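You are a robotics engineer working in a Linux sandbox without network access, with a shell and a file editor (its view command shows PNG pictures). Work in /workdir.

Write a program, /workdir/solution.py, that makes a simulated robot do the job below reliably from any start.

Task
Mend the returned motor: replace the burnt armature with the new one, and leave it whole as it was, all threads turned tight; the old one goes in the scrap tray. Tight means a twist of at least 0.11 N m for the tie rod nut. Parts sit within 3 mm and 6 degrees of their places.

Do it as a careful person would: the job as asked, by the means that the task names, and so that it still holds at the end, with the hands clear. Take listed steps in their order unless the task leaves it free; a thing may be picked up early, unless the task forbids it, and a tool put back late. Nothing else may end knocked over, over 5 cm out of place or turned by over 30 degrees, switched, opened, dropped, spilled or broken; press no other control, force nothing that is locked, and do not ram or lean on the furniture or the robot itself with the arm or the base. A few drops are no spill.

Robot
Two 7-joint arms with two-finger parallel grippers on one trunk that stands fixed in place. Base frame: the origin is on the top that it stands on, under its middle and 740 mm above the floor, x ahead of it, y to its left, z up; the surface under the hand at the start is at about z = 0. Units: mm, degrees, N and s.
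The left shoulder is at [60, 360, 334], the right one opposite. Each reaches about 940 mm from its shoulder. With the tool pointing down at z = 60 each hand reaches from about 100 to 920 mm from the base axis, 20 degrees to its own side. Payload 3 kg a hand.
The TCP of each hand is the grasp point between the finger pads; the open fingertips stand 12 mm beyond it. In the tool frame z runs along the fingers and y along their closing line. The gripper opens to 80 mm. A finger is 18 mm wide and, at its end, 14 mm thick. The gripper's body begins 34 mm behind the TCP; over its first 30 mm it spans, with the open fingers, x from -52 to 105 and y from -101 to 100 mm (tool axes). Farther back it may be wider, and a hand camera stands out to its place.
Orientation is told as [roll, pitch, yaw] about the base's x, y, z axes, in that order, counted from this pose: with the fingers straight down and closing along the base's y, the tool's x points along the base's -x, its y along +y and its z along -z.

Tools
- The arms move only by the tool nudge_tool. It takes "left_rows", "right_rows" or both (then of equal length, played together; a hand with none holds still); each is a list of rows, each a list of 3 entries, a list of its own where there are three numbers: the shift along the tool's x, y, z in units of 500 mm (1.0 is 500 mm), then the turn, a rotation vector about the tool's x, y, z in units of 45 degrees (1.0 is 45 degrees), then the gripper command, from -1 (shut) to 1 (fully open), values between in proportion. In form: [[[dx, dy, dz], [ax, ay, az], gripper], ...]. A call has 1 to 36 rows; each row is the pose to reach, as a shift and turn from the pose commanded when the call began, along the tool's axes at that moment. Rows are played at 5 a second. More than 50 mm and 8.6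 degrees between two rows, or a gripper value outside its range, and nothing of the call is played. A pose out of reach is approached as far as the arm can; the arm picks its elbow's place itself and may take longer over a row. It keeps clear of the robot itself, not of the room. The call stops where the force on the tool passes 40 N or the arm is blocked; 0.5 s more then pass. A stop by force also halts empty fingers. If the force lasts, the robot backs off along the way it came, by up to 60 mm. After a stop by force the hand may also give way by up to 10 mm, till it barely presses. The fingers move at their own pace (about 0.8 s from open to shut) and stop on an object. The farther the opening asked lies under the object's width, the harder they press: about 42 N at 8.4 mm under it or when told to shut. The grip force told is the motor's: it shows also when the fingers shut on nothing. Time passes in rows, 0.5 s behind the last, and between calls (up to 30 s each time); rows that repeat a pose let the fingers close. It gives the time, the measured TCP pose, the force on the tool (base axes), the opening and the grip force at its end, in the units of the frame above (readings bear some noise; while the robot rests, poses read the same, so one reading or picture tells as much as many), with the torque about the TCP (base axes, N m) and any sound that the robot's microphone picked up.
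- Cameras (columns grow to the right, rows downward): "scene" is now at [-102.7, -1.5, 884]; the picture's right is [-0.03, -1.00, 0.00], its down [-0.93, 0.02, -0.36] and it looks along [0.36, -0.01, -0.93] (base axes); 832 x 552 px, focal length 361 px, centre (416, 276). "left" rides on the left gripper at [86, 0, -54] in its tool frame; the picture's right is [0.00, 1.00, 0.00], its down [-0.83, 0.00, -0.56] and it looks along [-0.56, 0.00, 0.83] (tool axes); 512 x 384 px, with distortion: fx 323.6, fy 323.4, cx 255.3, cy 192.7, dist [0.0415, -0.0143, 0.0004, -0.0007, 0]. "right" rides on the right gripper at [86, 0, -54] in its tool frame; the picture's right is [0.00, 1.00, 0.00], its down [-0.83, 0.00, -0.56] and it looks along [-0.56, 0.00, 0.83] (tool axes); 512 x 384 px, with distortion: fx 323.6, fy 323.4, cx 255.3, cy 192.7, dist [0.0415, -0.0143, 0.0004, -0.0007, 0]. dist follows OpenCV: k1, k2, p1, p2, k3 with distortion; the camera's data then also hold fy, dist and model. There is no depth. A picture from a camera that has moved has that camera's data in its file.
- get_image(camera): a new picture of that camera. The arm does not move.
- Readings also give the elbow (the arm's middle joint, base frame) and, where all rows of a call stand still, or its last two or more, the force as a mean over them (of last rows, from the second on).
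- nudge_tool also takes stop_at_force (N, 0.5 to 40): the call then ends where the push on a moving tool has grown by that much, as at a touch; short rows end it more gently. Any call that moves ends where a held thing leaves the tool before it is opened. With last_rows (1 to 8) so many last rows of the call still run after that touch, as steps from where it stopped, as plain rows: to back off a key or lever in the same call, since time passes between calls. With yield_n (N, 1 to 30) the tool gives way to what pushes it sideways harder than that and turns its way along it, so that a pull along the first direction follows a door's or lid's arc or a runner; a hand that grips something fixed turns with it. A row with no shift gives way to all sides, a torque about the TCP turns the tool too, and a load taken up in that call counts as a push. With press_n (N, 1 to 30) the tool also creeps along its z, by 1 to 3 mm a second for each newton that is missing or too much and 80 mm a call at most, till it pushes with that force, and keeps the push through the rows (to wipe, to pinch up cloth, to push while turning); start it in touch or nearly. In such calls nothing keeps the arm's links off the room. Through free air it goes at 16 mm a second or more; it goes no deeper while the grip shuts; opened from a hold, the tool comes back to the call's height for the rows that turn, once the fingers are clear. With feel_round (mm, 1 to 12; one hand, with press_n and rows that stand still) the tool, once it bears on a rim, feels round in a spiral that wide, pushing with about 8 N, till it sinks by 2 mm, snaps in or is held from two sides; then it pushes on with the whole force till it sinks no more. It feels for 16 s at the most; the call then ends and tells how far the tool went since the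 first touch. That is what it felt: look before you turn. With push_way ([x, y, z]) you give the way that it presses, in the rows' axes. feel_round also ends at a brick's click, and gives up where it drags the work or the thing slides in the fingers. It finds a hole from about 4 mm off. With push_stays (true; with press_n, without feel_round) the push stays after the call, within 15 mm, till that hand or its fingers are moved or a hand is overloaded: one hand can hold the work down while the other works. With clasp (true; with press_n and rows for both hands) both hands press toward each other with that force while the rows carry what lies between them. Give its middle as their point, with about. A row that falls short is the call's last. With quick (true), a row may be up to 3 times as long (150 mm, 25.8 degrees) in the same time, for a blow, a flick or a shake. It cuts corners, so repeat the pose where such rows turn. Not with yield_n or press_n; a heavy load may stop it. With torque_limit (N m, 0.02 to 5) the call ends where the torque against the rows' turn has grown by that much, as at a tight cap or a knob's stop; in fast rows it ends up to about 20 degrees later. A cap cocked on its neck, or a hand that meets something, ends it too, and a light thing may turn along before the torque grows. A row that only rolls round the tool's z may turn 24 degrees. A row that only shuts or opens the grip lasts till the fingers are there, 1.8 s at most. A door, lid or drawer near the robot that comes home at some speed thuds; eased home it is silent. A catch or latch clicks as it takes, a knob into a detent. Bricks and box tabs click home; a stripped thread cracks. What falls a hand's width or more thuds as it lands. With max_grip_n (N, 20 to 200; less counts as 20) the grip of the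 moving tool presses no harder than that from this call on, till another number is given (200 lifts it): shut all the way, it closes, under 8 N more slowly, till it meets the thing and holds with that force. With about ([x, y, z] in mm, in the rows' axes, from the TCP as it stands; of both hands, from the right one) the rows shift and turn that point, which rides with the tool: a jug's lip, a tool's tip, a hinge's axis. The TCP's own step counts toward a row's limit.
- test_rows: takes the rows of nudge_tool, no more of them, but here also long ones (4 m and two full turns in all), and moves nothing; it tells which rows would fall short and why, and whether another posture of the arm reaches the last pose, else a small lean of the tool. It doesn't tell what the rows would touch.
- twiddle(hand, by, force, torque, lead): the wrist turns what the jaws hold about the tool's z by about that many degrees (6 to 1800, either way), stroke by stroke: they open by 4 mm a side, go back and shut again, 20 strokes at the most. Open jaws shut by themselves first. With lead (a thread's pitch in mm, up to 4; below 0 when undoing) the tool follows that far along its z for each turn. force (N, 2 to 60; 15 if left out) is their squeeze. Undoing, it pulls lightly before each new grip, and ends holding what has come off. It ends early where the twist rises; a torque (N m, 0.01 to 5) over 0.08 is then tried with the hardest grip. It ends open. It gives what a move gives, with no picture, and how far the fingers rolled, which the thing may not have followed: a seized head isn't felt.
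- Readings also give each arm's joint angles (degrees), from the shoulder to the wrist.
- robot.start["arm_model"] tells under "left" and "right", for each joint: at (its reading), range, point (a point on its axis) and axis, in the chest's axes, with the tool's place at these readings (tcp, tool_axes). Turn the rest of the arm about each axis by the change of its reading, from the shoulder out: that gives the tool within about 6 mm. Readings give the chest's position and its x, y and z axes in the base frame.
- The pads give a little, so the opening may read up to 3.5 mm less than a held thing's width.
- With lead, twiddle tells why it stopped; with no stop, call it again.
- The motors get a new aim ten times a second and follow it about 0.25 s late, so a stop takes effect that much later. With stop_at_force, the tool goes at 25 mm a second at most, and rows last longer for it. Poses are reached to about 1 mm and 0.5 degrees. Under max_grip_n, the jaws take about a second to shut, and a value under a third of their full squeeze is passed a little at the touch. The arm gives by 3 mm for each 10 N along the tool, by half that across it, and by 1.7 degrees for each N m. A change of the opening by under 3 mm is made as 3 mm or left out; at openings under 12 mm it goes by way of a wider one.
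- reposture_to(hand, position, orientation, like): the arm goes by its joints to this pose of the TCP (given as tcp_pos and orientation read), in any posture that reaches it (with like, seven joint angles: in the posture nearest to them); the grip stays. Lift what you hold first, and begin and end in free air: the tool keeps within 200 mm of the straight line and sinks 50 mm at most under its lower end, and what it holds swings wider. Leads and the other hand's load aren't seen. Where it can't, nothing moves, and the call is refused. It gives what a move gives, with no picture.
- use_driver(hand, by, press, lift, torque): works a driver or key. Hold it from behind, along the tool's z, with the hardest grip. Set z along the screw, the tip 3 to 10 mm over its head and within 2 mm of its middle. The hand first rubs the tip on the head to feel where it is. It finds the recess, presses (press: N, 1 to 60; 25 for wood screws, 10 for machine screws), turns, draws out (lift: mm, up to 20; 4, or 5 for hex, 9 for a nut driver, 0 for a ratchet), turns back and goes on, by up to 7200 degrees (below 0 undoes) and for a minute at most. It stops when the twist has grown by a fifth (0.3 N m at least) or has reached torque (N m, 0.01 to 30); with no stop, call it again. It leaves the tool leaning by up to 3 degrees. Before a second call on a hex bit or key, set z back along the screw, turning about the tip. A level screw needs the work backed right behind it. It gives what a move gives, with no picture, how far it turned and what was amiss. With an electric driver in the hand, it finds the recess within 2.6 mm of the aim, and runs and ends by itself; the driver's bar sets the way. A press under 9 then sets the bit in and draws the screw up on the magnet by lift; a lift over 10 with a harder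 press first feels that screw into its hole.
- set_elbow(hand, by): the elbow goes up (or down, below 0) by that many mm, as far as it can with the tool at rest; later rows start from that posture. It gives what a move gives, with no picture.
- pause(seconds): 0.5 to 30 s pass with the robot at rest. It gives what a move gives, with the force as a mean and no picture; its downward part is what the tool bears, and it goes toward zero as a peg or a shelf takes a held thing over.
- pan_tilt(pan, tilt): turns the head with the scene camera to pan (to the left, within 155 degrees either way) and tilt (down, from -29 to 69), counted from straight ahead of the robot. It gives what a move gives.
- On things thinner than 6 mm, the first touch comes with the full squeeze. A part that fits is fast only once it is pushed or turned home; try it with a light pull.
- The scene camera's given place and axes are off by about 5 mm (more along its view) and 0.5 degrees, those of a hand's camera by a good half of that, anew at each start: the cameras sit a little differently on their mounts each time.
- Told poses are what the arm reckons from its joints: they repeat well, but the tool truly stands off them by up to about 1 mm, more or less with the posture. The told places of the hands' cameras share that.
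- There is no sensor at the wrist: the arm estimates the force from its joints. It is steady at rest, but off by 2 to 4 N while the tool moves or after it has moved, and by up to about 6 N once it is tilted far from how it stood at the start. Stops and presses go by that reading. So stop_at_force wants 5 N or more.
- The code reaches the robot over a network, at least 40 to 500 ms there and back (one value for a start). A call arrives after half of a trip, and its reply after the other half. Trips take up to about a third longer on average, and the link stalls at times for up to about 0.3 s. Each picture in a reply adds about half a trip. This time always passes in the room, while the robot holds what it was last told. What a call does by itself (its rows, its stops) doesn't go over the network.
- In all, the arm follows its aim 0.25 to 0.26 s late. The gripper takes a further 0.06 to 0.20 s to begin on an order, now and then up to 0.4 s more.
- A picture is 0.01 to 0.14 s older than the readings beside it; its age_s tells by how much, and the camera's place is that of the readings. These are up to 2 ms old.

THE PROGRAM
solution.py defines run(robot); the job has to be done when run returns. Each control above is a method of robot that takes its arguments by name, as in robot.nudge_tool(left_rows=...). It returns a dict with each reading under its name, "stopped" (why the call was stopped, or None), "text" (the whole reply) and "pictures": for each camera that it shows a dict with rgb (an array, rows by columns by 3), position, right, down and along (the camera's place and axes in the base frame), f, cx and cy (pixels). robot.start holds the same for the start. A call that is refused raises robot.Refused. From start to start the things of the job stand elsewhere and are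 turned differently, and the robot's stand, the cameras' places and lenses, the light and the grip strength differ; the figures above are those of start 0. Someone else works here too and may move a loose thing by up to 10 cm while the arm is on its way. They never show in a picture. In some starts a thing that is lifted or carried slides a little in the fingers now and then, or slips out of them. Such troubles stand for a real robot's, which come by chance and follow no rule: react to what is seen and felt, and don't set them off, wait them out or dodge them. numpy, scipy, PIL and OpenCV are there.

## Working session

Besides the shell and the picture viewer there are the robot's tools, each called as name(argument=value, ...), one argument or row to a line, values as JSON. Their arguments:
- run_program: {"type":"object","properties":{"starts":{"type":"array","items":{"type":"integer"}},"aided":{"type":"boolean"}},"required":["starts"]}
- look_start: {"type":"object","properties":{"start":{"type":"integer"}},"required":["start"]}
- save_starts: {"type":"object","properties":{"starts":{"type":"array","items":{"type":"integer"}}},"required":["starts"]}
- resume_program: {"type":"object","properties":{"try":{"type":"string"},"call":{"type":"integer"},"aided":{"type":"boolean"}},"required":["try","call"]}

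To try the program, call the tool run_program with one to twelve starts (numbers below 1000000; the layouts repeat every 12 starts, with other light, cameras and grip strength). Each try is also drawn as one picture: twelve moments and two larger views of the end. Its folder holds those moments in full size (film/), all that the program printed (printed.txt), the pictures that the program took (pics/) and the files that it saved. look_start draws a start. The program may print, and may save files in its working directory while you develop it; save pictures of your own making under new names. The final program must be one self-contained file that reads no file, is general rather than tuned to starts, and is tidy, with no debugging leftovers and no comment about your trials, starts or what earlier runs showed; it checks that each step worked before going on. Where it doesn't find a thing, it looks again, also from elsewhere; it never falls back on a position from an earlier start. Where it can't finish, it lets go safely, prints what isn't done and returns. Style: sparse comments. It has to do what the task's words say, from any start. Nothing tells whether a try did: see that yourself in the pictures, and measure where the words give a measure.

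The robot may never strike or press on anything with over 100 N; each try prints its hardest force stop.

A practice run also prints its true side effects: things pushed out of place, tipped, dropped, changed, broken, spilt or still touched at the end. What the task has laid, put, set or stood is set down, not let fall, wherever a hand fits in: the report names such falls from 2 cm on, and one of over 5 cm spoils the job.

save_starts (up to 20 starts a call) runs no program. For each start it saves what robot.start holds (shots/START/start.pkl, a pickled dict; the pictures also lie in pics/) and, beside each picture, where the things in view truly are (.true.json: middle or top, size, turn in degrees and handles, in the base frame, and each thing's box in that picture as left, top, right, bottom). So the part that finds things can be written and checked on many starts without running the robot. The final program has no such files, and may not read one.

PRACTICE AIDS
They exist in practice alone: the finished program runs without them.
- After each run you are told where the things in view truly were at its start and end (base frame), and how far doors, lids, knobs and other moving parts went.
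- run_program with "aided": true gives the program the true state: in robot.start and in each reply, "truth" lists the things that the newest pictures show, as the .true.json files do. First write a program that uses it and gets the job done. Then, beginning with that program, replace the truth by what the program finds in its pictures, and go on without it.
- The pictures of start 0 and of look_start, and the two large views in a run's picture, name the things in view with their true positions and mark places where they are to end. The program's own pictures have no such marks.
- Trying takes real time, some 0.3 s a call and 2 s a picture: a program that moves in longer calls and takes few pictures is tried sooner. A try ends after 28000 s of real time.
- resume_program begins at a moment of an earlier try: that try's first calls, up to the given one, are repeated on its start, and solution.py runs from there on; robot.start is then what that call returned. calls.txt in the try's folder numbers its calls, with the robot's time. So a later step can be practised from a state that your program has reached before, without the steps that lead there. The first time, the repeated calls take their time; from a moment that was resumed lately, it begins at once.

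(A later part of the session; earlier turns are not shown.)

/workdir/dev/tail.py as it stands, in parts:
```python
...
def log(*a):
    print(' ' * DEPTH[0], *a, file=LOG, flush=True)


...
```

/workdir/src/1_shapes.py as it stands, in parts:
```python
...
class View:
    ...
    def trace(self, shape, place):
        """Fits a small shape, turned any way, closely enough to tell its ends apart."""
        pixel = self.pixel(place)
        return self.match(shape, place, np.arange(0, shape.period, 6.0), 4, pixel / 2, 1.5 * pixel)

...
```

run_program(
  starts=[120,121,122,123,124,127],
  aided=true,
)

```text
start 120: the program ran to its end; ended at 509 s after 266 calls; force stops 0; side effects: none; picture: runs/040_start120/film.png
truly, at the start (base frame, mm): motor housing middle [210.0, 0.0, 76.0], turned -90.0 degrees; new armature middle [131.0, -195.0, 15.0], turned -110.0 degrees; brush ring middle [210.0, 0.0, 82.0], turned -90.0 degrees; end shield middle [210.0, 0.0, 101.0], turned -90.0 degrees; tie rod nut middle [210.0, -31.0, 122.0], turned -90.0 degrees; scrap tray top [304.0, 300.0, 4.0], turned -63.0 degrees; returned motor leaflet middle [400.0, -90.0, 133.0], turned -89.0 degrees; scrap tray middle [304.0, 300.0, 15.0], turned -63.0 degrees; parts bin middle [545.0, 520.0, 35.0], turned -90.0 degrees
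truly, at the end (base frame, mm): motor housing middle [211.0, 0.0, 76.0], turned -90.0 degrees; new armature middle [462.0, 305.0, 15.0], turned -60.0 degrees; brush ring middle [211.0, 0.0, 82.0], turned -90.0 degrees; end shield middle [211.0, 0.0, 102.0], turned -90.0 degrees; tie rod nut middle [375.0, 253.0, 11.0], turned -75.0 degrees; tie rod nut middle [211.0, -31.0, 122.0], turned -90.0 degrees; scrap tray top [304.0, 300.0, 4.0], turned -63.0 degrees; scrap tray middle [304.0, 300.0, 15.0], turned -63.0 degrees; parts bin middle [545.0, 520.0, 35.0], turned -90.0 degrees; returned motor leaflet middle [400.0, -90.0, 133.0], turned -89.0 degrees
Trouble in "cycle 0": the first nut slipped out of the left hand
Trouble in "cycle 1": the first nut slipped out of the left hand
Trouble in "cycle 2": the first nut slipped out of the left hand
CRASH  line 1109, in fetch
    arm = self.find(name)
  File "solution.py", line 1598, in g
    r = f(self, *a, **k)
  File "solution.py", line 1005, in find
    guesses = chain([self.things[name]], self.sightings(name, self.things[name].place))
                     ~~~~~~~~~~~^^^^^^
KeyError: 'first nut'

start 121: the program ran to its end; ended at 857 s after 470 calls; force stops 0; side effects: none; picture: runs/040_start121/film.png
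truly, at the start (base frame, mm): motor housing middle [210.0, -150.0, 76.0], turned -90.0 degrees; new armature middle [317.0, -256.0, 15.0], turned 134.0 degrees; brush ring middle [210.0, -150.0, 82.0], turned -90.0 degrees; end shield middle [210.0, -150.0, 101.0], turned -90.0 degrees; tie rod nut middle [210.0, -119.0, 122.0], turned -90.0 degrees; tie rod nut middle [210.0, -181.0, 122.0], turned -90.0 degrees; scrap tray top [251.0, 192.0, 4.0], turned -104.0 degrees; parts bin middle [545.0, -670.0, 35.0], turned -90.0 degrees; returned motor leaflet middle [504.0, -189.0, 133.0], turned -86.0 degrees
truly, at the end (base frame, mm): motor housing middle [211.0, -150.0, 76.0], turned -90.0 degrees; new armature middle [286.0, 57.0, 15.0], turned -90.0 degrees; brush ring middle [211.0, -150.0, 82.0], turned -90.0 degrees; end shield middle [211.0, -150.0, 102.0], turned -90.0 degrees; tie rod nut middle [197.0, -87.0, 15.0], turned -31.0 degrees; tie rod nut middle [211.0, -181.0, 122.0], turned -90.0 degrees; scrap tray top [251.0, 192.0, 4.0], turned -104.0 degrees
Trouble in "cycle 0": the first nut slipped out of the left hand
Trouble in "cycle 0": the first nut slipped out of the left hand
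Trouble in "cycle 1": the first nut slipped out of the left hand
Trouble in "cycle 2": the first nut slipped out of the left hand
Trouble in "cycle 2": the right hand has no room at the first nut
Trouble in "cycle 2": the right hand has no room at the first nut
Trouble in "cycle 2": the right hand has no room at the first nut
Trouble in "cycle 2": the right hand has no room at the first nut
Trouble in "cycle 2": the right hand has no room at the first nut
Trouble in "cycle 2": the right hand has no room at the first nut
Trouble in "cycle 2": the right hand has no room at the first nut
Trouble in "cycle 2": the right hand has no room at the first nut
Trouble in "cycle 2": the right hand has no room at the first nut
Not done: cycle 2, cycle 3, cycle 4, cycle 5

start 122: the program ran to its end; ended at 925 s after 512 calls; force stops 0; side effects: none; picture: runs/040_start122/film.png
truly, at the start (base frame, mm): motor housing middle [210.0, -150.0, 76.0], turned -90.0 degrees; new armature middle [332.0, -263.0, 15.0], turned 130.0 degrees; brush ring middle [210.0, -150.0, 82.0], turned -90.0 degrees; end shield middle [210.0, -150.0, 101.0], turned -90.0 degrees; tie rod nut middle [210.0, -119.0, 122.0], turned -90.0 degrees; tie rod nut middle [210.0, -181.0, 122.0], turned -90.0 degrees; scrap tray top [204.0, 197.0, 4.0], turned -124.0 degrees; returned motor leaflet middle [501.0, -91.0, 133.0], turned -91.0 degrees; parts bin middle [545.0, -670.0, 35.0], turned -90.0 degrees
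truly, at the end (base frame, mm): motor housing middle [210.0, -150.0, 76.0], turned -89.0 degrees; new armature middle [332.0, -263.0, 15.0], turned 130.0 degrees; brush ring middle [210.0, -150.0, 82.0], turned -89.0 degrees; end shield middle [210.0, -150.0, 102.0], turned -89.0 degrees; tie rod nut middle [281.0, 30.0, 7.0], turned -24.0 degrees; tie rod nut middle [210.0, -181.0, 122.0], turned -89.0 degrees; scrap tray middle [204.0, 197.0, 15.0], turned -124.0 degrees; returned motor leaflet middle [501.0, -91.0, 133.0], turned -91.0 degrees; parts bin middle [545.0, 370.0, 35.0], turned -90.0 degrees
Trouble in "cycle 0": the first nut slipped out of the left hand
Trouble in "cycle 1": the first nut slipped out of the left hand
Trouble in "cycle 2": the first nut slipped out of the left hand
Trouble in "cycle 2": the first nut slipped out of the left hand
Trouble in "cycle 3": the first nut slipped out of the left hand
Trouble in "cycle 4": the first nut slipped out of the left hand
The motor is mended and the burnt armature is in the scrap tray.

start 123: the program ran to its end; ended at 255 s after 149 calls; force stops 0; side effects: none; picture: runs/040_start123/film.png
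truly, at the start (base frame, mm): motor housing middle [210.0, -150.0, 76.0], turned -90.0 degrees; new armature middle [324.0, -341.0, 15.0], turned -110.0 degrees; brush ring middle [210.0, -150.0, 82.0], turned -90.0 degrees; end shield middle [210.0, -150.0, 101.0], turned -90.0 degrees; tie rod nut middle [210.0, -119.0, 122.0], turned -90.0 degrees; tie rod nut middle [210.0, -181.0, 122.0], turned -90.0 degrees; scrap tray top [216.0, 120.0, 4.0], turned -80.0 degrees; returned motor leaflet middle [493.0, -195.0, 133.0], turned -88.0 degrees
truly, at the end (base frame, mm): motor housing middle [210.0, -150.0, 76.0], turned -89.0 degrees; brush ring middle [210.0, -150.0, 82.0], turned -89.0 degrees; end shield middle [210.0, -150.0, 102.0], turned -89.0 degrees; tie rod nut middle [211.0, -134.0, 123.0], turned -169.0 degrees; tie rod nut middle [210.0, -181.0, 122.0], turned -89.0 degrees; burnt armature middle [210.0, -150.0, 64.0], turned -89.0 degrees; scrap tray top [216.0, 120.0, 4.0], turned -80.0 degrees; returned motor leaflet middle [493.0, -195.0, 133.0], turned -88.0 degrees; scrap tray middle [216.0, 120.0, 15.0], turned -80.0 degrees
Trouble in "cycle 0": the first nut slipped out of the left hand
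CRASH  line 1109, in fetch
    arm = self.find(name)
  File "solution.py", line 1598, in g
    r = f(self, *a, **k)
  File "solution.py", line 1005, in find
    guesses = chain([self.things[name]], self.sightings(name, self.things[name].place))
                     ~~~~~~~~~~~^^^^^^
KeyError: 'first nut'

start 124: the program ran to its end; ended at 812 s after 418 calls; force stops 1, the hardest at 40 N; side effects: none; picture: runs/040_start124/film.png
truly, at the start (base frame, mm): motor housing middle [210.0, -150.0, 76.0], turned -90.0 degrees; new armature middle [95.0, -142.0, 15.0], turned -74.0 degrees; brush ring middle [210.0, -150.0, 82.0], turned -90.0 degrees; end shield middle [210.0, -150.0, 101.0], turned -90.0 degrees; tie rod nut middle [210.0, -119.0, 122.0], turned -90.0 degrees; tie rod nut middle [210.0, -181.0, 122.0], turned -90.0 degrees; scrap tray top [246.0, 179.0, 4.0], turned -76.0 degrees; returned motor leaflet middle [461.0, -218.0, 133.0], turned -74.0 degrees; parts bin middle [545.0, -670.0, 35.0], turned -90.0 degrees
truly, at the end (base frame, mm): motor housing middle [210.0, -150.0, 76.0], turned -90.0 degrees; brush ring middle [210.0, -150.0, 82.0], turned -90.0 degrees; end shield middle [210.0, -150.0, 102.0], turned -90.0 degrees; tie rod nut middle [211.0, -181.0, 122.0], turned -90.0 degrees; burnt armature middle [210.0, -150.0, 64.0], turned -90.0 degrees; scrap tray top [246.0, 179.0, 4.0], turned -76.0 degrees; scrap tray middle [246.0, 179.0, 15.0], turned -76.0 degrees; returned motor leaflet middle [461.0, -218.0, 133.0], turned -74.0 degrees
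Trouble in "cycle 0": the first nut slipped out of the left hand
Trouble in "cycle 1": the first nut slipped out of the left hand
Trouble in "cycle 2": the first nut slipped out of the left hand
Trouble in "cycle 3": the first nut slipped out of the left hand
CRASH  line 1109, in fetch
    arm = self.find(name)
  File "solution.py", line 1598, in g
    r = f(self, *a, **k)
  File "solution.py", line 1005, in find
    guesses = chain([self.things[name]], self.sightings(name, self.things[name].place))
                     ~~~~~~~~~~~^^^^^^
KeyError: 'first nut'

start 127: the program ran to its end; ended at 679 s after 336 calls; force stops 0; side effects: none; picture: runs/040_start127/film.png
truly, at the start (base frame, mm): motor housing middle [210.0, 50.0, 76.0], turned -90.0 degrees; new armature middle [236.0, -38.0, 15.0], turned -162.0 degrees; brush ring middle [210.0, 50.0, 82.0], turned -90.0 degrees; end shield middle [210.0, 50.0, 101.0], turned -90.0 degrees; tie rod nut middle [210.0, 81.0, 122.0], turned -90.0 degrees; tie rod nut middle [210.0, 19.0, 122.0], turned -90.0 degrees; scrap tray top [321.0, 361.0, 4.0], turned -87.0 degrees; returned motor leaflet middle [457.0, -4.0, 133.0], turned -78.0 degrees; parts bin middle [545.0, 570.0, 35.0], turned -90.0 degrees; scrap tray middle [321.0, 361.0, 15.0], turned -87.0 degrees
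truly, at the end (base frame, mm): motor housing middle [211.0, 49.0, 76.0], turned -90.0 degrees; new armature middle [354.0, -331.0, 15.0], turned 30.0 degrees; brush ring middle [211.0, 49.0, 82.0], turned -90.0 degrees; end shield middle [211.0, 49.0, 102.0], turned -90.0 degrees; tie rod nut middle [165.0, -109.0, 7.0], turned -141.0 degrees; tie rod nut middle [211.0, 18.0, 122.0], turned -90.0 degrees; scrap tray top [321.0, 361.0, 4.0], turned -87.0 degrees
Trouble in "cycle 0": the first nut slipped out of the left hand
Trouble in "cycle 1": the first nut slipped out of the left hand
Trouble in "cycle 1": the right hand has no room at the first nut
Trouble in "cycle 1": the right hand has no room at the first nut
Trouble in "cycle 1": the right hand has no room at the first nut
Trouble in "cycle 1": the right hand has no room at the first nut
Trouble in "cycle 1": the right hand has no room at the first nut
Trouble in "cycle 1": the right hand has no room at the first nut
Trouble in "cycle 1": the right hand has no room at the first nut
Trouble in "cycle 1": the right hand has no room at the first nut
Trouble in "cycle 1": the right hand has no room at the first nut
Not done: cycle 1, cycle 2, cycle 3, cycle 4, cycle 5
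```

```bash
cd /workdir; cat > dev/n.sh <<'EOF'
#!/bin/bash
# compact view of drop handling
grep -h "####\|truth tie\|truth brass\|discord\|trace(\|!!\|< examine\|> tip_over\|==== STEP\|STOP.*force\b.*40\|< look_over\|best_grasp" /workdir/runs/$1/log.txt | grep -v "truth tie rod nut \[21[01].0, [-0-9.]*, 12[23]" | sed 's/ypr\[[^]]*\] e\[[^]]*\]//; s/ j\[.*//; s/<function[^>]*>[^>]*>[^>]*>//; s/<generator[^>]*>//; s/  */ /g; s/\[ /[/g' | cut -c1-${2:-130}
EOF
chmod +x dev/n.sh; dev/n.sh 040_start122 | sed -n '/STEP 2/,$p'
```

```text
 ==== STEP 2 take off the first nut after call 31 t 49.7
 ==== STEP 3 cycle 0 after call 86 t 190.0
 truth tie rod nut [280.0, 30.0, 7.0] yaw -157.0 tilt 0
 < examine -> Fit(0.84 [279.43 29.64 0. ] 270.0) 
 best_grasp(L [288] first nut) -> Grasp([0. 0. 15.] [14.5 30.5 345. 0. 0. 0. ]) 
 #### FETCHED 0
 #### DROP first nut left [275. 12. 170.] gap 0.0
 truth tie rod nut [278.0, 32.0, 7.0] yaw -156.0 tilt 0
 discord(NUT Fit(0.97 [277.84 31.49 0. ] 0.0)) -> 0.17 
 < look_over -> Fit(0.97 [277.84 31.49 0. ] 0.0) {'first nut': 'unclear'}
 discord(UPTURNED_NUT Fit(0.84 [277.77 31.31 0. ] 0.0)) -> 1.97 
 discord(NUT Fit(0.84 [277.77 31.31 0. ] 0.0)) -> 0.51 
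 < examine -> Fit(0.84 [277.77 31.31 0. ] 0.0) 
 ==== STEP 3 cycle 0 after call 121 t 243.2
 < examine -> Fit(0.81 [277.6 31.24 0. ] 0.0) 
 best_grasp(L [288] first nut) -> Grasp([0. 0. 15.] [14.5 30.5 240. 0. 0. 0. ]) 
 #### FETCHED 0
 ==== STEP 4 cycle 1 after call 145 t 286.6
 truth tie rod nut [269.0, 43.0, 7.0] yaw -155.0 tilt 0
 < examine -> Fit(0.85 [268.86 42.15 0. ] 0.0) 
 best_grasp(L [288] first nut) -> Grasp([0. 0. 15.] [14.5 30.5 225. 0. 0. 0. ]) 
 #### FETCHED 1
 #### DROP first nut left [265. 15. 169.] gap 0.0
 truth tie rod nut [270.0, 39.0, 7.0] yaw -155.0 tilt 0
 discord(NUT Fit(0.97 [269.62 39.03 0. ] 0.0)) -> 0.19 
 < look_over -> Fit(0.97 [269.62 39.03 0. ] 0.0) {'first nut': 'unclear'}
 discord(UPTURNED_NUT Fit(0.82 [269.71 38.55 0. ] 0.0)) -> 1.82 
 discord(NUT Fit(0.82 [269.71 38.55 0. ] 0.0)) -> 0.38 
 < examine -> Fit(0.82 [269.71 38.55 0. ] 0.0) 
 ==== STEP 4 cycle 1 after call 181 t 341.1
 < examine -> Fit(0.81 [269.58 38.58 0. ] 0.0) 
 best_grasp(L [288] first nut) -> Grasp([0. 0. 15.] [14.5 30.5 240. 0. 0. 0. ]) 
 #### FETCHED 1
 ==== STEP 5 cycle 2 after call 205 t 385.1
 truth tie rod nut [269.0, 43.0, 7.0] yaw -156.0 tilt 0
 < examine -> Fit(0.84 [268.59 42.41 0. ] 0.0) 
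 best_grasp(L [288] first nut) -> Grasp([0. 0. 15.] [14.5 30.5 225. 0. 0. 0. ]) 
 #### FETCHED 2
 #### DROP first nut left [243. -52. 170.] gap 0.0
 truth tie rod nut [250.0, -31.0, 7.0] yaw -116.0 tilt 0
 discord(NUT Fit(0.98 [249.91 -31.46 0. ] 0.0)) -> 0.19 
 < look_over -> Fit(0.98 [249.91 -31.46 0. ] 0.0) {'first nut': 'unclear'}
 discord(UPTURNED_NUT Fit(0.76 [249.3 -31.61 0. ] 0.0)) -> 1.93 
 discord(NUT Fit(0.76 [249.3 -31.61 0. ] 0.0)) -> 0.90 
 < examine -> Fit(0.76 [249.3 -31.61 0. ] 0.0) 
 ==== STEP 5 cycle 2 after call 240 t 438.7
 < examine -> Fit(0.76 [249.37 -31.59 0. ] 0.0) 
 best_grasp(L [288] first nut) -> Grasp([0. 0. 16.5] [14.5 30.5 300. -18. 0. 6. ]) 
 !! set_down(L Fit(14.15 [352. 246. 0.] 240.0) Grasp([0. 0. 16.5] [14.5 30.5 300. -18. 0. 6. ])) the first nut slipped out of the 
 !! park(L None) the first nut slipped out of the left hand 
 !! fetch(first nut) the first nut slipped out of the left hand 
 truth tie rod nut [291.0, 10.0, 7.0] yaw 152.0 tilt 90
 discord(NUT Fit(0.95 [289.79 8.75 0. ] 0.0)) -> inf 
 trace(LYING_NUT [289.79 8.75 0. ]) -> Fit(0.86 [289.99 8.99 0. ] 61.2) 
 < look_over -> Fit(0.86 [289.99 8.99 0. ] 61.2) {'first nut': 'lying'}
 < examine -> Fit(0.86 [289.99 8.99 0. ] 61.2) {'first nut': 'lying'}
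 ==== STEP 5 cycle 2 after call 271 t 487.0
 discord(NUT Fit(0.94 [290.02 8.72 0. ] 0.0)) -> inf 
 trace(LYING_NUT [290.02 8.72 0. ]) -> Fit(0.85 [290.23 8.96 0. ] 61.1) 
 < look_over -> Fit(0.85 [290.23 8.96 0. ] 61.1) {'first nut': 'lying'}
 < examine -> Fit(0.85 [290.23 8.96 0. ] 61.1) {'first nut': 'lying'}
 > tip_over(L first nut)
 !! best_grasp(L (Grasp([-2.47 0. 15.84] [14.5 30.5 180. 45. 0. 0. ])) first nut) the left hand has no room at the first nut 
 best_grasp(L [288] first nut) -> Grasp([0. 0. 15.] [14.5 30.5 210. 0. 0. 0. ]) 
 truth tie rod nut [291.0, 126.0, 7.0] yaw -118.0 tilt 90
 discord(NUT Fit(0.89 [291.45 125.44 0. ] 0.0)) -> 2.76 
 trace(LYING_NUT [291.45 125.44 0. ]) -> Fit(0.82 [291.17 125.72 0. ] 151.8) 
 < look_over -> Fit(0.82 [291.17 125.72 0. ] 151.8) {'first nut': 'lying'}
 < examine -> Fit(0.82 [291.17 125.72 0. ] 151.8) {'first nut': 'lying'}
 > tip_over(L first nut)
 best_grasp(L (Grasp([-2.47 0. 15.84] [14.5 30.5 180. 45. 0. 0. ])) first nut) -> Grasp([-2.47 0. 15.84] [14.5 30.5 180. 45. 0. 0.
 truth tie rod nut [328.0, 394.0, 7.0] yaw -180.0 tilt 0
 discord(NUT Fit(0.97 [328.27 392.3 0. ] 0.0)) -> 0.11 
 < look_over -> Fit(0.97 [328.27 392.3 0. ] 0.0) {'first nut': 'unclear'}
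 discord(UPTURNED_NUT Fit(0.84 [327.84 393.58 0. ] 0.0)) -> 1.76 
 discord(NUT Fit(0.84 [327.84 393.58 0. ] 0.0)) -> 0.23 
 < examine -> Fit(0.84 [327.84 393.58 0. ] 0.0) 
 best_grasp(R [288] first nut) -> Grasp([0. 0. 16.5] [14.5 30.5 45. -18. 0. 6. ]) 
 truth tie rod nut [280.0, 78.0, 7.0] yaw -29.0 tilt 0
 < examine -> Fit(0.82 [279.72 77.61 0. ] 150.0) 
 best_grasp(L [288] first nut) -> Grasp([0. 0. 15.] [14.5 30.5 180. 0. 0. 0. ]) 
 #### FETCHED 2
 ==== STEP 6 cycle 3 after call 373 t 694.5
 truth tie rod nut [268.0, 42.0, 7.0] yaw 180.0 tilt 0
 < examine -> Fit(0.83 [267.15 41.39 0. ] 0.0) 
 best_grasp(L [288] first nut) -> Grasp([0. 0. 15.] [14.5 30.5 0. 0. 0. 0. ]) 
 #### FETCHED 3
 #### DROP first nut left [243. -53. 170.] gap 0.0
 truth tie rod nut [251.0, -37.0, 7.0] yaw 137.0 tilt 0
 discord(NUT Fit(0.98 [250.63 -37.21 0. ] 0.0)) -> 0.24 
 < look_over -> Fit(0.98 [250.63 -37.21 0. ] 0.0) {'first nut': 'unclear'}
 discord(UPTURNED_NUT Fit(0.78 [250.27 -37.52 0. ] 0.0)) -> 2.00 
 discord(NUT Fit(0.78 [250.27 -37.52 0. ] 0.0)) -> 1.06 
 < examine -> Fit(0.78 [250.27 -37.52 0. ] 0.0) 
 ==== STEP 6 cycle 3 after call 408 t 746.2
 < examine -> Fit(0.79 [250.24 -37.4 0. ] 0.0) 
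 best_grasp(L [288] first nut) -> Grasp([0. 0. 15.] [14.5 30.5 285. 0. 0. 0. ]) 
 #### FETCHED 3
 ==== STEP 7 cycle 4 after call 432 t 787.3
 truth tie rod nut [281.0, 30.0, 7.0] yaw 108.0 tilt 0
 < examine -> Fit(0.84 [280.31 29.74 0. ] 330.0) 
 best_grasp(L [288] first nut) -> Grasp([0. 0. 15.] [14.5 30.5 0. 0. 0. 0. ]) 
 #### FETCHED 4
 #### DROP first nut left [258. -37. 170.] gap 0.0
 truth tie rod nut [263.0, -27.0, 7.0] yaw 65.0 tilt 0
 discord(NUT Fit(0.98 [262.53 -27.15 0. ] 0.0)) -> 0.15 
 < look_over -> Fit(0.98 [262.53 -27.15 0. ] 0.0) {'first nut': 'unclear'}
 discord(UPTURNED_NUT Fit(0.80 [262.12 -27.26 0. ] 0.0)) -> 1.91 
 discord(NUT Fit(0.80 [262.12 -27.26 0. ] 0.0)) -> 0.77 
 < examine -> Fit(0.80 [262.12 -27.26 0. ] 0.0) 
 ==== STEP 7 cycle 4 after call 464 t 834.3
 < examine -> Fit(0.78 [262.16 -27.3 0. ] 0.0) 
 best_grasp(L [288] first nut) -> Grasp([0. 0. 15.] [14.5 30.5 195. 0. 0. 0. ]) 
 #### FETCHED 4
 ==== STEP 8 cycle 5 after call 488 t 883.6
 truth tie rod nut [280.0, 42.0, 7.0] yaw 35.0 tilt 0
 < examine -> Fit(0.84 [279.45 41.74 0. ] 330.0) 
 best_grasp(L [288] first nut) -> Grasp([0. 0. 15.] [14.5 30.5 0. 0. 0. 0. ]) 
 #### FETCHED 5
```

```bash
cd /workdir && for s in 120 121; do echo "=== $s"; dev/n.sh 040_start$s | sed -n '/STEP 3/,$p' | grep -v "discord(UP\|discord(NUT Fit(0.[78]\|FETCHED\|< look_over -> Fit\|Grasp(\[0. 0. 15.\] \[14.5 30.5 [0-9.]* 0. 0. 0. \])" | awk '!seen[$0]++' | head -70; done
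```

```text
=== 120
 ==== STEP 3 cycle 0 after call 108 t 231.2
 truth tie rod nut [387.0, 366.0, 7.0] yaw -37.0 tilt 0
 < examine -> Fit(0.83 [388.04 365.7 0. ] 30.0) 
 #### DROP first nut left [386. 278. 195.] gap 0.0
 truth tie rod nut [389.0, 304.0, 7.0] yaw -61.0 tilt 0
 discord(NUT Fit(0.94 [389.63 303.14 0. ] 0.0)) -> 0.60 
 discord(NUT Fit(0.57 [389.1 303.88 0. ] 0.0)) -> 1.09 
 < examine -> Fit(0.57 [389.1 303.88 0. ] 0.0) 
 ==== STEP 3 cycle 0 after call 140 t 280.2
 < examine -> Fit(0.56 [389.22 303.79 0. ] 0.0) 
 ==== STEP 4 cycle 1 after call 164 t 326.4
 truth tie rod nut [400.0, 366.0, 7.0] yaw -30.0 tilt 0
 < examine -> Fit(0.84 [400.54 365.64 0. ] 30.0) 
 #### DROP first nut left [400. 366. 246.] gap 0.0
 truth tie rod nut [399.0, 366.0, 7.0] yaw -30.0 tilt 0
 discord(NUT Fit(0.97 [399.23 365.87 0. ] 0.0)) -> 0.15 
 < examine -> Fit(0.84 [399.21 365.92 0. ] 0.0) 
 ==== STEP 4 cycle 1 after call 199 t 387.1
 < examine -> Fit(0.85 [399.18 366.01 0. ] 0.0) 
 ==== STEP 5 cycle 2 after call 223 t 433.8
 truth tie rod nut [376.0, 390.0, 7.0] yaw -30.0 tilt 0
 < examine -> Fit(0.87 [376.6 389.91 0. ] 0.0) 
 #### DROP first nut left [370. 233. 195.] gap 0.0
 truth tie rod nut [375.0, 253.0, 11.0] yaw -75.0 tilt 0
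 !! find(first nut ) the first nut is not in sight 
 ==== STEP 5 cycle 2 after call 263 t 507.5
=== 121
 ==== STEP 3 cycle 0 after call 115 t 234.7
 truth tie rod nut [208.0, -30.0, 7.0] yaw -141.0 tilt 0
 < examine -> Fit(0.87 [208.49 -31.2 0. ] 270.0) 
 #### DROP first nut left [209. -48. 170.] gap 0.0
 !! park(L) the first nut slipped out of the left hand 
 truth tie rod nut [210.0, -64.0, 7.0] yaw -140.0 tilt 0
 discord(NUT Fit(0.91 [209.17 -65.16 0. ] 0.0)) -> 0.89 
 discord(NUT Fit(0.90 [210.61 -65.16 0. ] 0.0)) -> 0.82 
 < examine -> Fit(0.90 [210.61 -65.16 0. ] 0.0) 
 ==== STEP 3 cycle 0 after call 152 t 288.3
 < examine -> Fit(0.88 [210.65 -65.1 0. ] 0.0) 
 best_grasp(L [288] first nut) -> Grasp([0. 5. 15.] [14.5 30.5 270. 0. 0. 5. ]) 
 truth tie rod nut [196.0, 18.0, 7.0] yaw 130.0 tilt 0
 < examine -> Fit(0.89 [196.55 17.59 0. ] 270.0) 
 truth tie rod nut [207.0, -65.0, 7.0] yaw 129.0 tilt 0
 discord(NUT Fit(0.93 [206.97 -65.76 0. ] 0.0)) -> 0.77 
 discord(NUT Fit(0.90 [208.25 -65.59 0. ] 0.0)) -> 0.92 
 < examine -> Fit(0.90 [208.25 -65.59 0. ] 0.0) 
 ==== STEP 3 cycle 0 after call 209 t 379.9
 < examine -> Fit(0.90 [208.04 -65.49 0. ] 0.0) 
 truth tie rod nut [195.0, 18.0, 7.0] yaw 38.0 tilt 0
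 < examine -> Fit(0.88 [196.03 17.16 0. ] 270.0) 
 ==== STEP 4 cycle 1 after call 255 t 462.1
 truth tie rod nut [208.0, -30.0, 7.0] yaw 37.0 tilt 0
 < examine -> Fit(0.83 [208.31 -30.59 0. ] 270.0) 
 #### DROP first nut left [209. -31. 148.] gap 0.0
 truth tie rod nut [209.0, -31.0, 7.0] yaw 38.0 tilt 0
 discord(NUT Fit(0.97 [209.79 -31.52 0. ] 0.0)) -> 0.04 
 < examine -> Fit(0.85 [209.57 -31.74 0. ] 0.0) 
 ==== STEP 4 cycle 1 after call 291 t 515.9
 < examine -> Fit(0.86 [209.58 -31.76 0. ] 0.0) 
 ==== STEP 5 cycle 2 after call 315 t 558.9
 truth tie rod nut [196.0, 18.0, 7.0] yaw -52.0 tilt 0
 < examine -> Fit(0.88 [196.7 17.5 0. ] 270.0) 
 #### DROP first nut left [211. -66. 170.] gap 0.0
 truth tie rod nut [197.0, -87.0, 15.0] yaw -31.0 tilt 90
 discord(NUT Fit(0.51 [198.65 -92.25 0. ] 0.0)) -> 4.03 
 trace(LYING_NUT [198.65 -92.25 0. ]) -> Fit(0.51 [198.3 -92.63 0. ] 47.2) 
 < examine -> Fit(0.51 [198.3 -92.63 0. ] 47.2) {'first nut': 'lying'}
 ==== STEP 5 cycle 2 after call 344 t 599.0
 discord(NUT Fit(0.51 [198.41 -92.15 0. ] 0.0)) -> 4.03 
 trace(LYING_NUT [198.41 -92.15 0. ]) -> Fit(0.52 [198.48 -92.52 0. ] 43.9) 
 < examine -> Fit(0.52 [198.48 -92.52 0. ] 43.9) {'first nut': 'lying'}
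 > tip_over(L first nut)
 !! best_grasp(L (Grasp([-2.47 0. 15.84] [14.5 30.5 180. 45. 0. 0. ])) first nut) the left hand has no room at the first nut 
 !! best_grasp(L [288] first nut) the left hand has no room at the first nut 
 !! best_grasp(R [288] first nut) the right hand has no room at the first nut 
 !! pick(L first nut [288]) the right hand has no room at the first nut 
 !! fetch(first nut) the right hand has no room at the first nut 
 ==== STEP 5 cycle 2 after call 353 t 615.9
 discord(NUT Fit(0.50 [198.64 -92.37 0. ] 0.0)) -> 2.26 
 trace(LYING_NUT [198.64 -92.37 0. ]) -> Fit(0.50 [198.36 -92.72 0. ] 45.5) 
 < examine -> Fit(0.50 [198.36 -92.72 0. ] 45.5) {'first nut': 'lying'}
 ==== STEP 5 cycle 2 after call 367 t 645.8
 discord(NUT Fit(0.51 [198.3 -92.3 0. ] 0.0)) -> 4.00 
 trace(LYING_NUT [198.3 -92.3 0. ]) -> Fit(0.52 [198.06 -92.68 0. ] 48.6) 
 < examine -> Fit(0.52 [198.06 -92.68 0. ] 48.6) {'first nut': 'lying'}
 ==== STEP 5 cycle 2 after call 381 t 675.5
 discord(NUT Fit(0.51 [198.28 -92.08 0. ] 0.0)) -> 4.03 
 trace(LYING_NUT [198.28 -92.08 0. ]) -> Fit(0.51 [198.56 -92.46 0. ] 328.3) 
 < examine -> Fit(0.51 [198.56 -92.46 0. ] 328.3) {'first nut': 'lying'}
 ==== STEP 5 cycle 2 after call 395 t 703.6
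 discord(NUT Fit(0.52 [198.49 -92.23 0. ] 0.0)) -> 2.95 
 trace(LYING_NUT [198.49 -92.23 0. ]) -> Fit(0.53 [198.82 -92.77 0. ] 331.1) 
 < examine -> Fit(0.53 [198.82 -92.77 0. ] 331.1) {'first nut': 'lying'}
 ==== STEP 5 cycle 2 after call 409 t 733.3
 discord(NUT Fit(0.51 [198.3 -92.19 0. ] 0.0)) -> 4.08 
 trace(LYING_NUT [198.3 -92.19 0. ]) -> Fit(0.51 [198.59 -92.5 0. ] 328.5) 
 < examine -> Fit(0.51 [198.59 -92.5 0. ] 328.5) {'first nut': 'lying'}
 ==== STEP 5 cycle 2 after call 423 t 763.3
```

```bash
cd /workdir && for s in 123 124 127; do echo "=== $s"; dev/n.sh 040_start$s | sed -n '/STEP 3/,$p' | grep -v "discord(UP\|discord(NUT Fit(0.[78]\|FETCHED\|< look_over -> Fit\|Grasp(\[0. 0. 15.\] \[14.5 30.5 [0-9.]* 0. 0. 0. \])\|==== STEP" | awk '!seen[$0]++' | head -48; done; grep -n "STOP" runs/040_start124/log.txt | grep -v "as much" | cut -c1-200
```

```text
=== 123
 truth tie rod nut [208.0, -31.0, 7.0] yaw -141.0 tilt 0
 < examine -> Fit(0.88 [207.24 -30.64 0. ] 270.0) 
 #### DROP first nut left [210. -120. 156.] gap 0.0
 !! find(first nut ) the first nut is not in sight 
=== 124
 truth tie rod nut [281.0, 18.0, 7.0] yaw -98.0 tilt 0
 < examine -> Fit(0.78 [281.01 17.93 0. ] 330.0) 
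 #### DROP first nut left [249. -60. 170.] gap 0.0
 truth tie rod nut [254.0, -50.0, 7.0] yaw -171.0 tilt 0
 discord(NUT Fit(0.98 [254.95 -49.2 0. ] 0.0)) -> 0.12 
 < examine -> Fit(0.81 [254.91 -49.45 0. ] 0.0) 
 < examine -> Fit(0.80 [254.79 -49.46 0. ] 0.0) 
 truth tie rod nut [352.0, 234.0, 7.0] yaw 9.0 tilt 0
 < examine -> Fit(0.83 [352.38 234.57 0. ] 180.0) 
 #### DROP first nut left [352. 235. 170.] gap 0.0
 truth tie rod nut [352.0, 233.0, 7.0] yaw 3.0 tilt 0
 discord(NUT Fit(0.97 [352.5 234.18 0. ] 0.0)) -> 0.07 
 < examine -> Fit(0.82 [352.57 234.01 0. ] 0.0) 
 < examine -> Fit(0.81 [352.54 234. 0. ] 0.0) 
 truth tie rod nut [279.0, 18.0, 7.0] yaw -28.0 tilt 0
 < examine -> Fit(0.78 [279.76 18.67 0. ] 330.0) 
 #### DROP first nut left [269. -13. 170.] gap 0.0
 truth tie rod nut [237.0, 34.0, 7.0] yaw 140.0 tilt 180
 discord(NUT Fit(0.96 [238.1 34.51 0. ] 0.0)) -> 0.10 
 < examine -> Fit(0.78 [237.69 34.27 0. ] 0.0) {'first nut': 'upturned'}
 < examine -> Fit(0.79 [237.69 34.33 0. ] 0.0) {'first nut': 'upturned'}
 > tip_over(L first nut)
 !! best_grasp(L [12] first nut) the left hand has no room at the first nut 
 truth tie rod nut [328.0, 463.0, 7.0] yaw 20.0 tilt 180
 discord(NUT Fit(0.94 [328.29 463.37 0. ] 0.0)) -> 0.12 
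 < examine -> Fit(0.80 [328.55 463.1 0. ] 0.0) {'first nut': 'upturned'}
 best_grasp(L [12] first nut) -> Grasp([0. 2.47 15.84] [14.5 30.5 90. 45. 0. 0. ]) 
 truth tie rod nut [330.0, 442.0, 7.0] yaw 180.0 tilt 90
 trace(LYING_NUT [329.99 441.96 0. ]) -> Fit(0.79 [329.94 442.38 0. ] 89.5) 
 < examine -> Fit(0.79 [329.94 442.38 0. ] 89.5) {'first nut': 'lying'}
 best_grasp(L (Grasp([-2.47 0. 15.84] [14.5 30.5 180. 45. 0. 0. ])) first nut) -> Grasp([-2.47 0. 15.84] [14.5 30.5 180. 45. 0. 0.
 STOP #332 nudge_tool stopped in row 19 (left hand): the force on the tool passed its limit at 40 N (the readings are from after t
 truth tie rod nut [328.0, 442.0, 7.0] yaw 144.0 tilt 0
 discord(NUT Fit(0.97 [328.62 442.67 0. ] 0.0)) -> 0.09 
 < examine -> Fit(0.87 [328.7 442.71 0. ] 0.0) 
 best_grasp(L [288] first nut) -> Grasp([0. 0. 16.5] [14.5 30.5 30. 18. 0. 6. ]) 
 truth tie rod nut [280.0, 42.0, 7.0] yaw 84.0 tilt 0
 < examine -> Fit(0.81 [280.28 42.31 0. ] 300.0) 
 truth tie rod nut [292.0, 30.0, 7.0] yaw 84.0 tilt 0
 < examine -> Fit(0.74 [292.74 29.92 0. ] 300.0) 
 #### DROP first nut left [282. -0. 170.] gap 0.0
 truth tie rod nut [445.0, -37.0, 10.0] yaw 92.0 tilt 180
 !! find(first nut ) the first nut is not in sight 
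=== 127
 truth tie rod nut [304.0, -30.0, 7.0] yaw -71.0 tilt 0
 < examine -> Fit(0.85 [304.52 -30.32 0. ] 0.0) 
 #### DROP first nut left [274. 2. 170.] gap 0.0
 truth tie rod nut [276.0, -2.0, 7.0] yaw -121.0 tilt 0
 truth tie rod nut [276.0, -65.0, 7.0] yaw -122.0 tilt 0
 truth tie rod nut [276.0, -68.0, 7.0] yaw -122.0 tilt 0
 discord(NUT Fit(0.96 [276.38 -68.17 0. ] 0.0)) -> 0.14 
 < examine -> Fit(0.88 [276.14 -68.07 0. ] 0.0) 
 < examine -> Fit(0.85 [276.17 -68.14 0. ] 0.0) 
 truth tie rod nut [316.0, -258.0, 7.0] yaw 118.0 tilt 0
 < examine -> Fit(0.88 [315.93 -258.72 0. ] 240.0) 
 #### DROP first nut left [278. -104. 170.] gap 0.0
 truth tie rod nut [165.0, -109.0, 7.0] yaw -141.0 tilt 90
 trace(LYING_NUT [166.12 -110.38 0. ]) -> Fit(0.81 [166.04 -110.09 0. ] 128.9) 
 < examine -> Fit(0.81 [166.04 -110.09 0. ] 128.9) {'first nut': 'lying'}
 trace(LYING_NUT [166.02 -110.15 0. ]) -> Fit(0.81 [166.01 -109.86 0. ] 129.3) 
 < examine -> Fit(0.81 [166.01 -109.86 0. ] 129.3) {'first nut': 'lying'}
 > tip_over(L first nut)
 !! best_grasp(L (Grasp([-2.47 0. 15.84] [14.5 30.5 180. 45. 0. 0. ])) first nut) the left hand has no room at the first nut 
 !! best_grasp(L [288] first nut) the left hand has no room at the first nut 
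 !! best_grasp(R [288] first nut) the right hand has no room at the first nut 
 !! pick(L first nut [288]) the right hand has no room at the first nut 
 !! fetch(first nut) the right hand has no room at the first nut 
 trace(LYING_NUT [165.89 -110.18 0. ]) -> Fit(0.79 [165.77 -109.89 0. ] 129.0) 
 < examine -> Fit(0.79 [165.77 -109.89 0. ] 129.0) {'first nut': 'lying'}
 trace(LYING_NUT [166.03 -110.45 0. ]) -> Fit(0.79 [165.97 -110.09 0. ] 128.6) 
 < examine -> Fit(0.79 [165.97 -110.09 0. ] 128.6) {'first nut': 'lying'}
 trace(LYING_NUT [166.16 -110.19 0. ]) -> Fit(0.79 [166.06 -109.87 0. ] 129.3) 
 < examine -> Fit(0.79 [166.06 -109.87 0. ] 129.3) {'first nut': 'lying'}
 trace(LYING_NUT [166.03 -110.43 0. ]) -> Fit(0.79 [165.98 -110.01 0. ] 128.4) 
 < examine -> Fit(0.79 [165.98 -110.01 0. ] 128.4) {'first nut': 'lying'}
 trace(LYING_NUT [166.06 -110.15 0. ]) -> Fit(0.80 [166.01 -109.83 0. ] 128.5) 
 < examine -> Fit(0.80 [166.01 -109.83 0. ] 128.5) {'first nut': 'lying'}
 trace(LYING_NUT [165.87 -110.17 0. ]) -> Fit(0.79 [165.81 -109.9 0. ] 128.7) 
 < examine -> Fit(0.79 [165.81 -109.9 0. ] 128.7) {'first nut': 'lying'}
 trace(LYING_NUT [166.24 -110.41 0. ]) -> Fit(0.79 [166.24 -110.06 0. ] 128.8) 
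 < examine -> Fit(0.79 [166.24 -110.06 0. ] 128.8) {'first nut': 'lying'}
 trace(LYING_NUT [165.96 -110.28 0. ]) -> Fit(0.81 [165.99 -109.96 0. ] 128.4) 
 < examine -> Fit(0.81 [165.99 -109.96 0. ] 128.4) {'first nut': 'lying'}
120:      STOP #101 twiddle it has come off its thread and is still held
441:        STOP #332 nudge_tool stopped in row 19 (left hand): the force on the tool passed its limit at 40 N (the readings are from after the stop); the commanded pose is now the me
```

View /workdir/runs/040_start124/film.png

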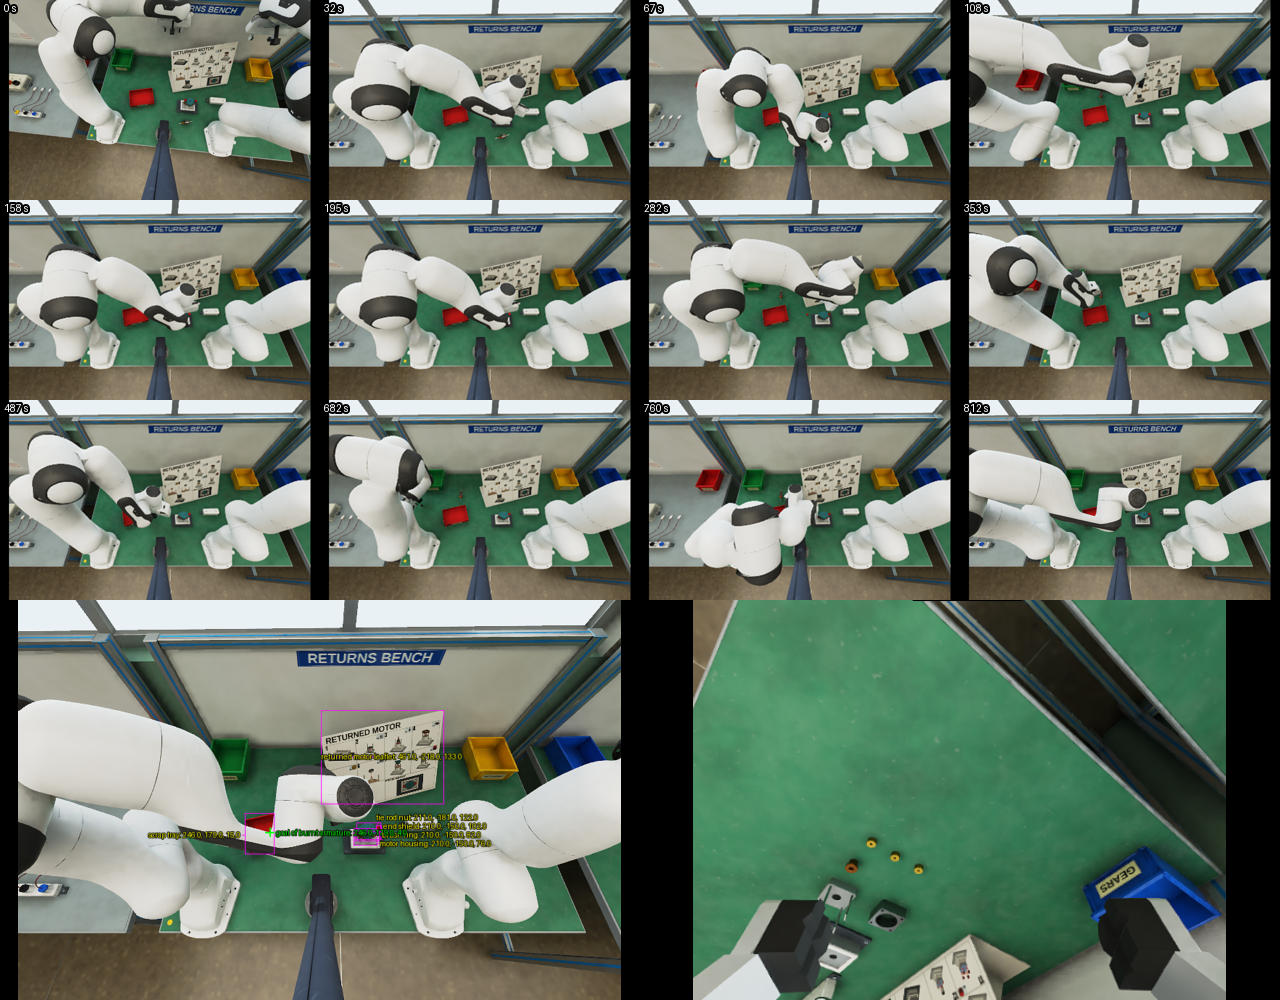

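```bash
cd /workdir && sed -n 428,450p runs/040_start124/log.txt | cut -c1-260; echo; grep -n "odd #" runs/040_start127/log.txt | awk -F'[#]' '$2+0>232 && $2+0<262' | cut -c1-330 | head -8; grep -n "no room" runs/040_start127/log.txt | head -3 | cut -c1-100
```

```text
   reaches(L [329.92 439.91  15.84] ypr[-90.5  45.    0. ]) -> True 
   best_grasp(L (Grasp([-2.47  0.   15.84] [ 14.5  30.5 180.   45.    0.    0. ])) first nut) -> Grasp([-2.47  0.   15.84] [ 14.5  30.5 180.   45.    0.    0. ]) 
   > take(L first nut Grasp([-2.47  0.   15.84] [ 14.5  30.5 180.   45.    0.    0. ]) 6)
    L.feel([329.92 439.91  15.84]) -> False | #323 t639 p[330.5 439.9  16.3] ypr[-90.6  45.    0.2] e[ 0.58 -0.01  0.46] F[-0.4  0.2  1.5] T0.10 gap 29.9/0 j[ 25 -22 -85  -1]
    L.close_on(14.50 7 6.00) -> None | #324 t640 p[330.4 440.   16.1] ypr[-90.6  45.    0.2] e[0.48 0.09 0.26] F[-0.5  0.2  1.6] T0.09 gap 14.2/27 j[ 25 -22 -85  -1]
    L.hold(first nut Fit(0.79 [329.94 442.38   0.  ] 89.5) Grasp([-2.47  0.   15.84] [ 14.5  30.5 180.   45.    0.    0. ])) -> None | #324 t640 p[330.4 440.   16.1] ypr[-90.6  45.    0.2] e[0.48 0.09 0.26] F[-0.5  0.2  1.6] T0.09 gap 14.2/27 j[ 25 -22 -85  -1
   > park(L (L Grasp([ 2.47  0.   15.84] [14.5 30.5  0.  45.   0.   0. ])))
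    > spot_for(first nut ((L Grasp([-7.46  0.   14.35] [ 14.5  30.5   0.  -25.    0.    0. ])) (L Grasp([ 2.47  0.   15.84] [14.5 30.5  0.  45.   0.   0. ]))))
        odd #326 {'left hand would fall short': "row 8, 9, 10 (row 8: the arm would meet the robot's body; short by 0.0 mm and 5.0 degrees; another posture of the arm reaches the last pose)"}
        odd #327 {'left hand would fall short': "row 8, 9, 10 (row 8: the arm would meet the robot's body; short by 0.0 mm and 5.0 degrees; another posture of the arm reaches the last pose)"}
     reaches(L [328.   445.46  14.35] ypr[-90. -25.   0.]) -> True 
    < spot_for -> Fit(3.43 [328. 438.   0.] 270.0) {'first nut': 'lying'}
    > set_down(L Fit(3.43 [328. 438.   0.] 270.0) Grasp([-7.46  0.   14.35] [ 14.5  30.5   0.  -25.    0.    0. ]))
        STOP #332 nudge_tool stopped in row 19 (left hand): the force on the tool passed its limit at 40 N (the readings are from after the stop); the commanded pose is now the me
     L.feel([328.   445.46  13.1 ]) -> True | #332 t653 p[328.3 445.6  14.9] ypr[-89.8 -24.7   0. ] e[0. 0. 0.] F[-1.7 -0.5 -0.1] T0.10 gap 14.2/27 j[  80 -130  -40  -99]
     L.release(30.20) -> None | #333 t654 p[328.4 445.6  15. ] ypr[-89.8 -24.7   0. ] e[0.1 0.  0.1] F[-0.7 -0.8  0.2] T0.07 gap 30.2/0 j[  80 -130  -40  -99]
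  < tip_over -> True {'first nut': 'lying'}
  > find(first nut)
   > examine(L first nut Fit(3.43 [328. 438.   0.] 270.0))
    > look_over(L first nut Fit(3.43 [328. 438.   0.] 270.0))
     L.reposture([270. -60. 330.]) -> None | #337 t664 p[269.9 -60.2 329.8] ypr[-108.4   -0.1   -0.1] e[0. 0. 0.] F[ 0.2  0.2 -1.1] T0.02 gap 30.2/0 j[ 62   1   0 -45]
     L.look() ->  | #340 t671 p[356.5 487.1  75.6] ypr[59.8 25.1 -0.1] e[ 0.06  0.41 -0.07] F[ 0.2 -0.9 -0.4] T-0.03 gap 30.2/0 j[ 11 -37  27   8]
           truth tie rod nut [328.0, 442.0, 7.0] yaw 144.0 tilt 0

290:   !! best_grasp(L (Grasp([-2.47  0.   15.84] [ 14.5  30.5 180.   45.    0.    0. ])) first nut)
293:   !! best_grasp(L [288] first nut) the left hand has no room at the first nut 
296:   !! best_grasp(R [288] first nut) the right hand has no room at the first nut 
```

```bash
cd /workdir && ls runs/040_start120/pics | grep png | tail -8; ls runs/040_start123/pics | grep png | tail -8;  ls runs/040_start121/pics | grep png | tail -4; grep -n "look()" runs/040_start124/log.txt | tail -4 | cut -c1-120; cat dev/sheet.py
```

```text
292_left.png
295_left.png
299_left.png
302_left.png
305_left.png
306_left.png
307_right.png
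308_scene.png
150_left.png
154_left.png
160_left.png
172_left.png
176_left.png
177_left.png
178_right.png
179_scene.png
467_left.png
482_left.png
497_left.png
511_left.png
521:     L.look() ->  | #393 t773 p[292.4  30.2 130.1] ypr[170.2   0.1   0.2] e[0.28 0.12 0.08] F[-0.4  0.  -0.1] T0.19 
531:     L.look() ->  | #399 t782 p[292.6  29.9  59.7] ypr[-59.8   0.2   0. ] e[-0.11 -0.02 -0.25] F[-1.2  0.5  1.1] T0.
542:   L.look() ->  | #412 t806 p[291.9 -55.8 245.5] ypr[-79.8  25.1   0.2] e[-0.21 -0.01  0.02] F[-0.7  0.6  2.1] T0.22
545:   L.look() ->  | #415 t810 p[228.9 -19.3 244.9] ypr[-160.    25.2    0.1] e[-0.39  0.22 -0.38] F[0.6 0.3 0.5] T0.17
import sys,glob
from PIL import Image, ImageDraw
# usage: sheet.py out cols scale rot180(0/1) files...
out,cols,sc,r=sys.argv[1],int(sys.argv[2]),float(sys.argv[3]),int(sys.argv[4])
fs=sys.argv[5:]
ims=[]
for f in fs:
    im=Image.open(f).convert('RGB')
    if r: im=im.rotate(180)
    im=im.resize((int(im.width*sc),int(im.height*sc)),Image.LANCZOS)
    ImageDraw.Draw(im).text((3,3),f.split('/')[-1],fill=(255,255,0))
    ims.append(im)
w=max(i.width for i in ims);h=max(i.height for i in ims)
W=Image.new('RGB',(w*cols,h*((len(ims)+cols-1)//cols)))
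for i,im in enumerate(ims): W.paste(im,((i%cols)*w,(i//cols)*h))
W.save(out)
```

```bash
cd /workdir && p=runs/040_start; python dev/sheet.py /tmp/s.png 3 1.0 0 ${p}120/pics/29[259]_left.png ${p}123/pics/17[26]_left.png $(ls ${p}124/pics/*left.png | tail -3 | head -1)
```

```text
(no output)
```

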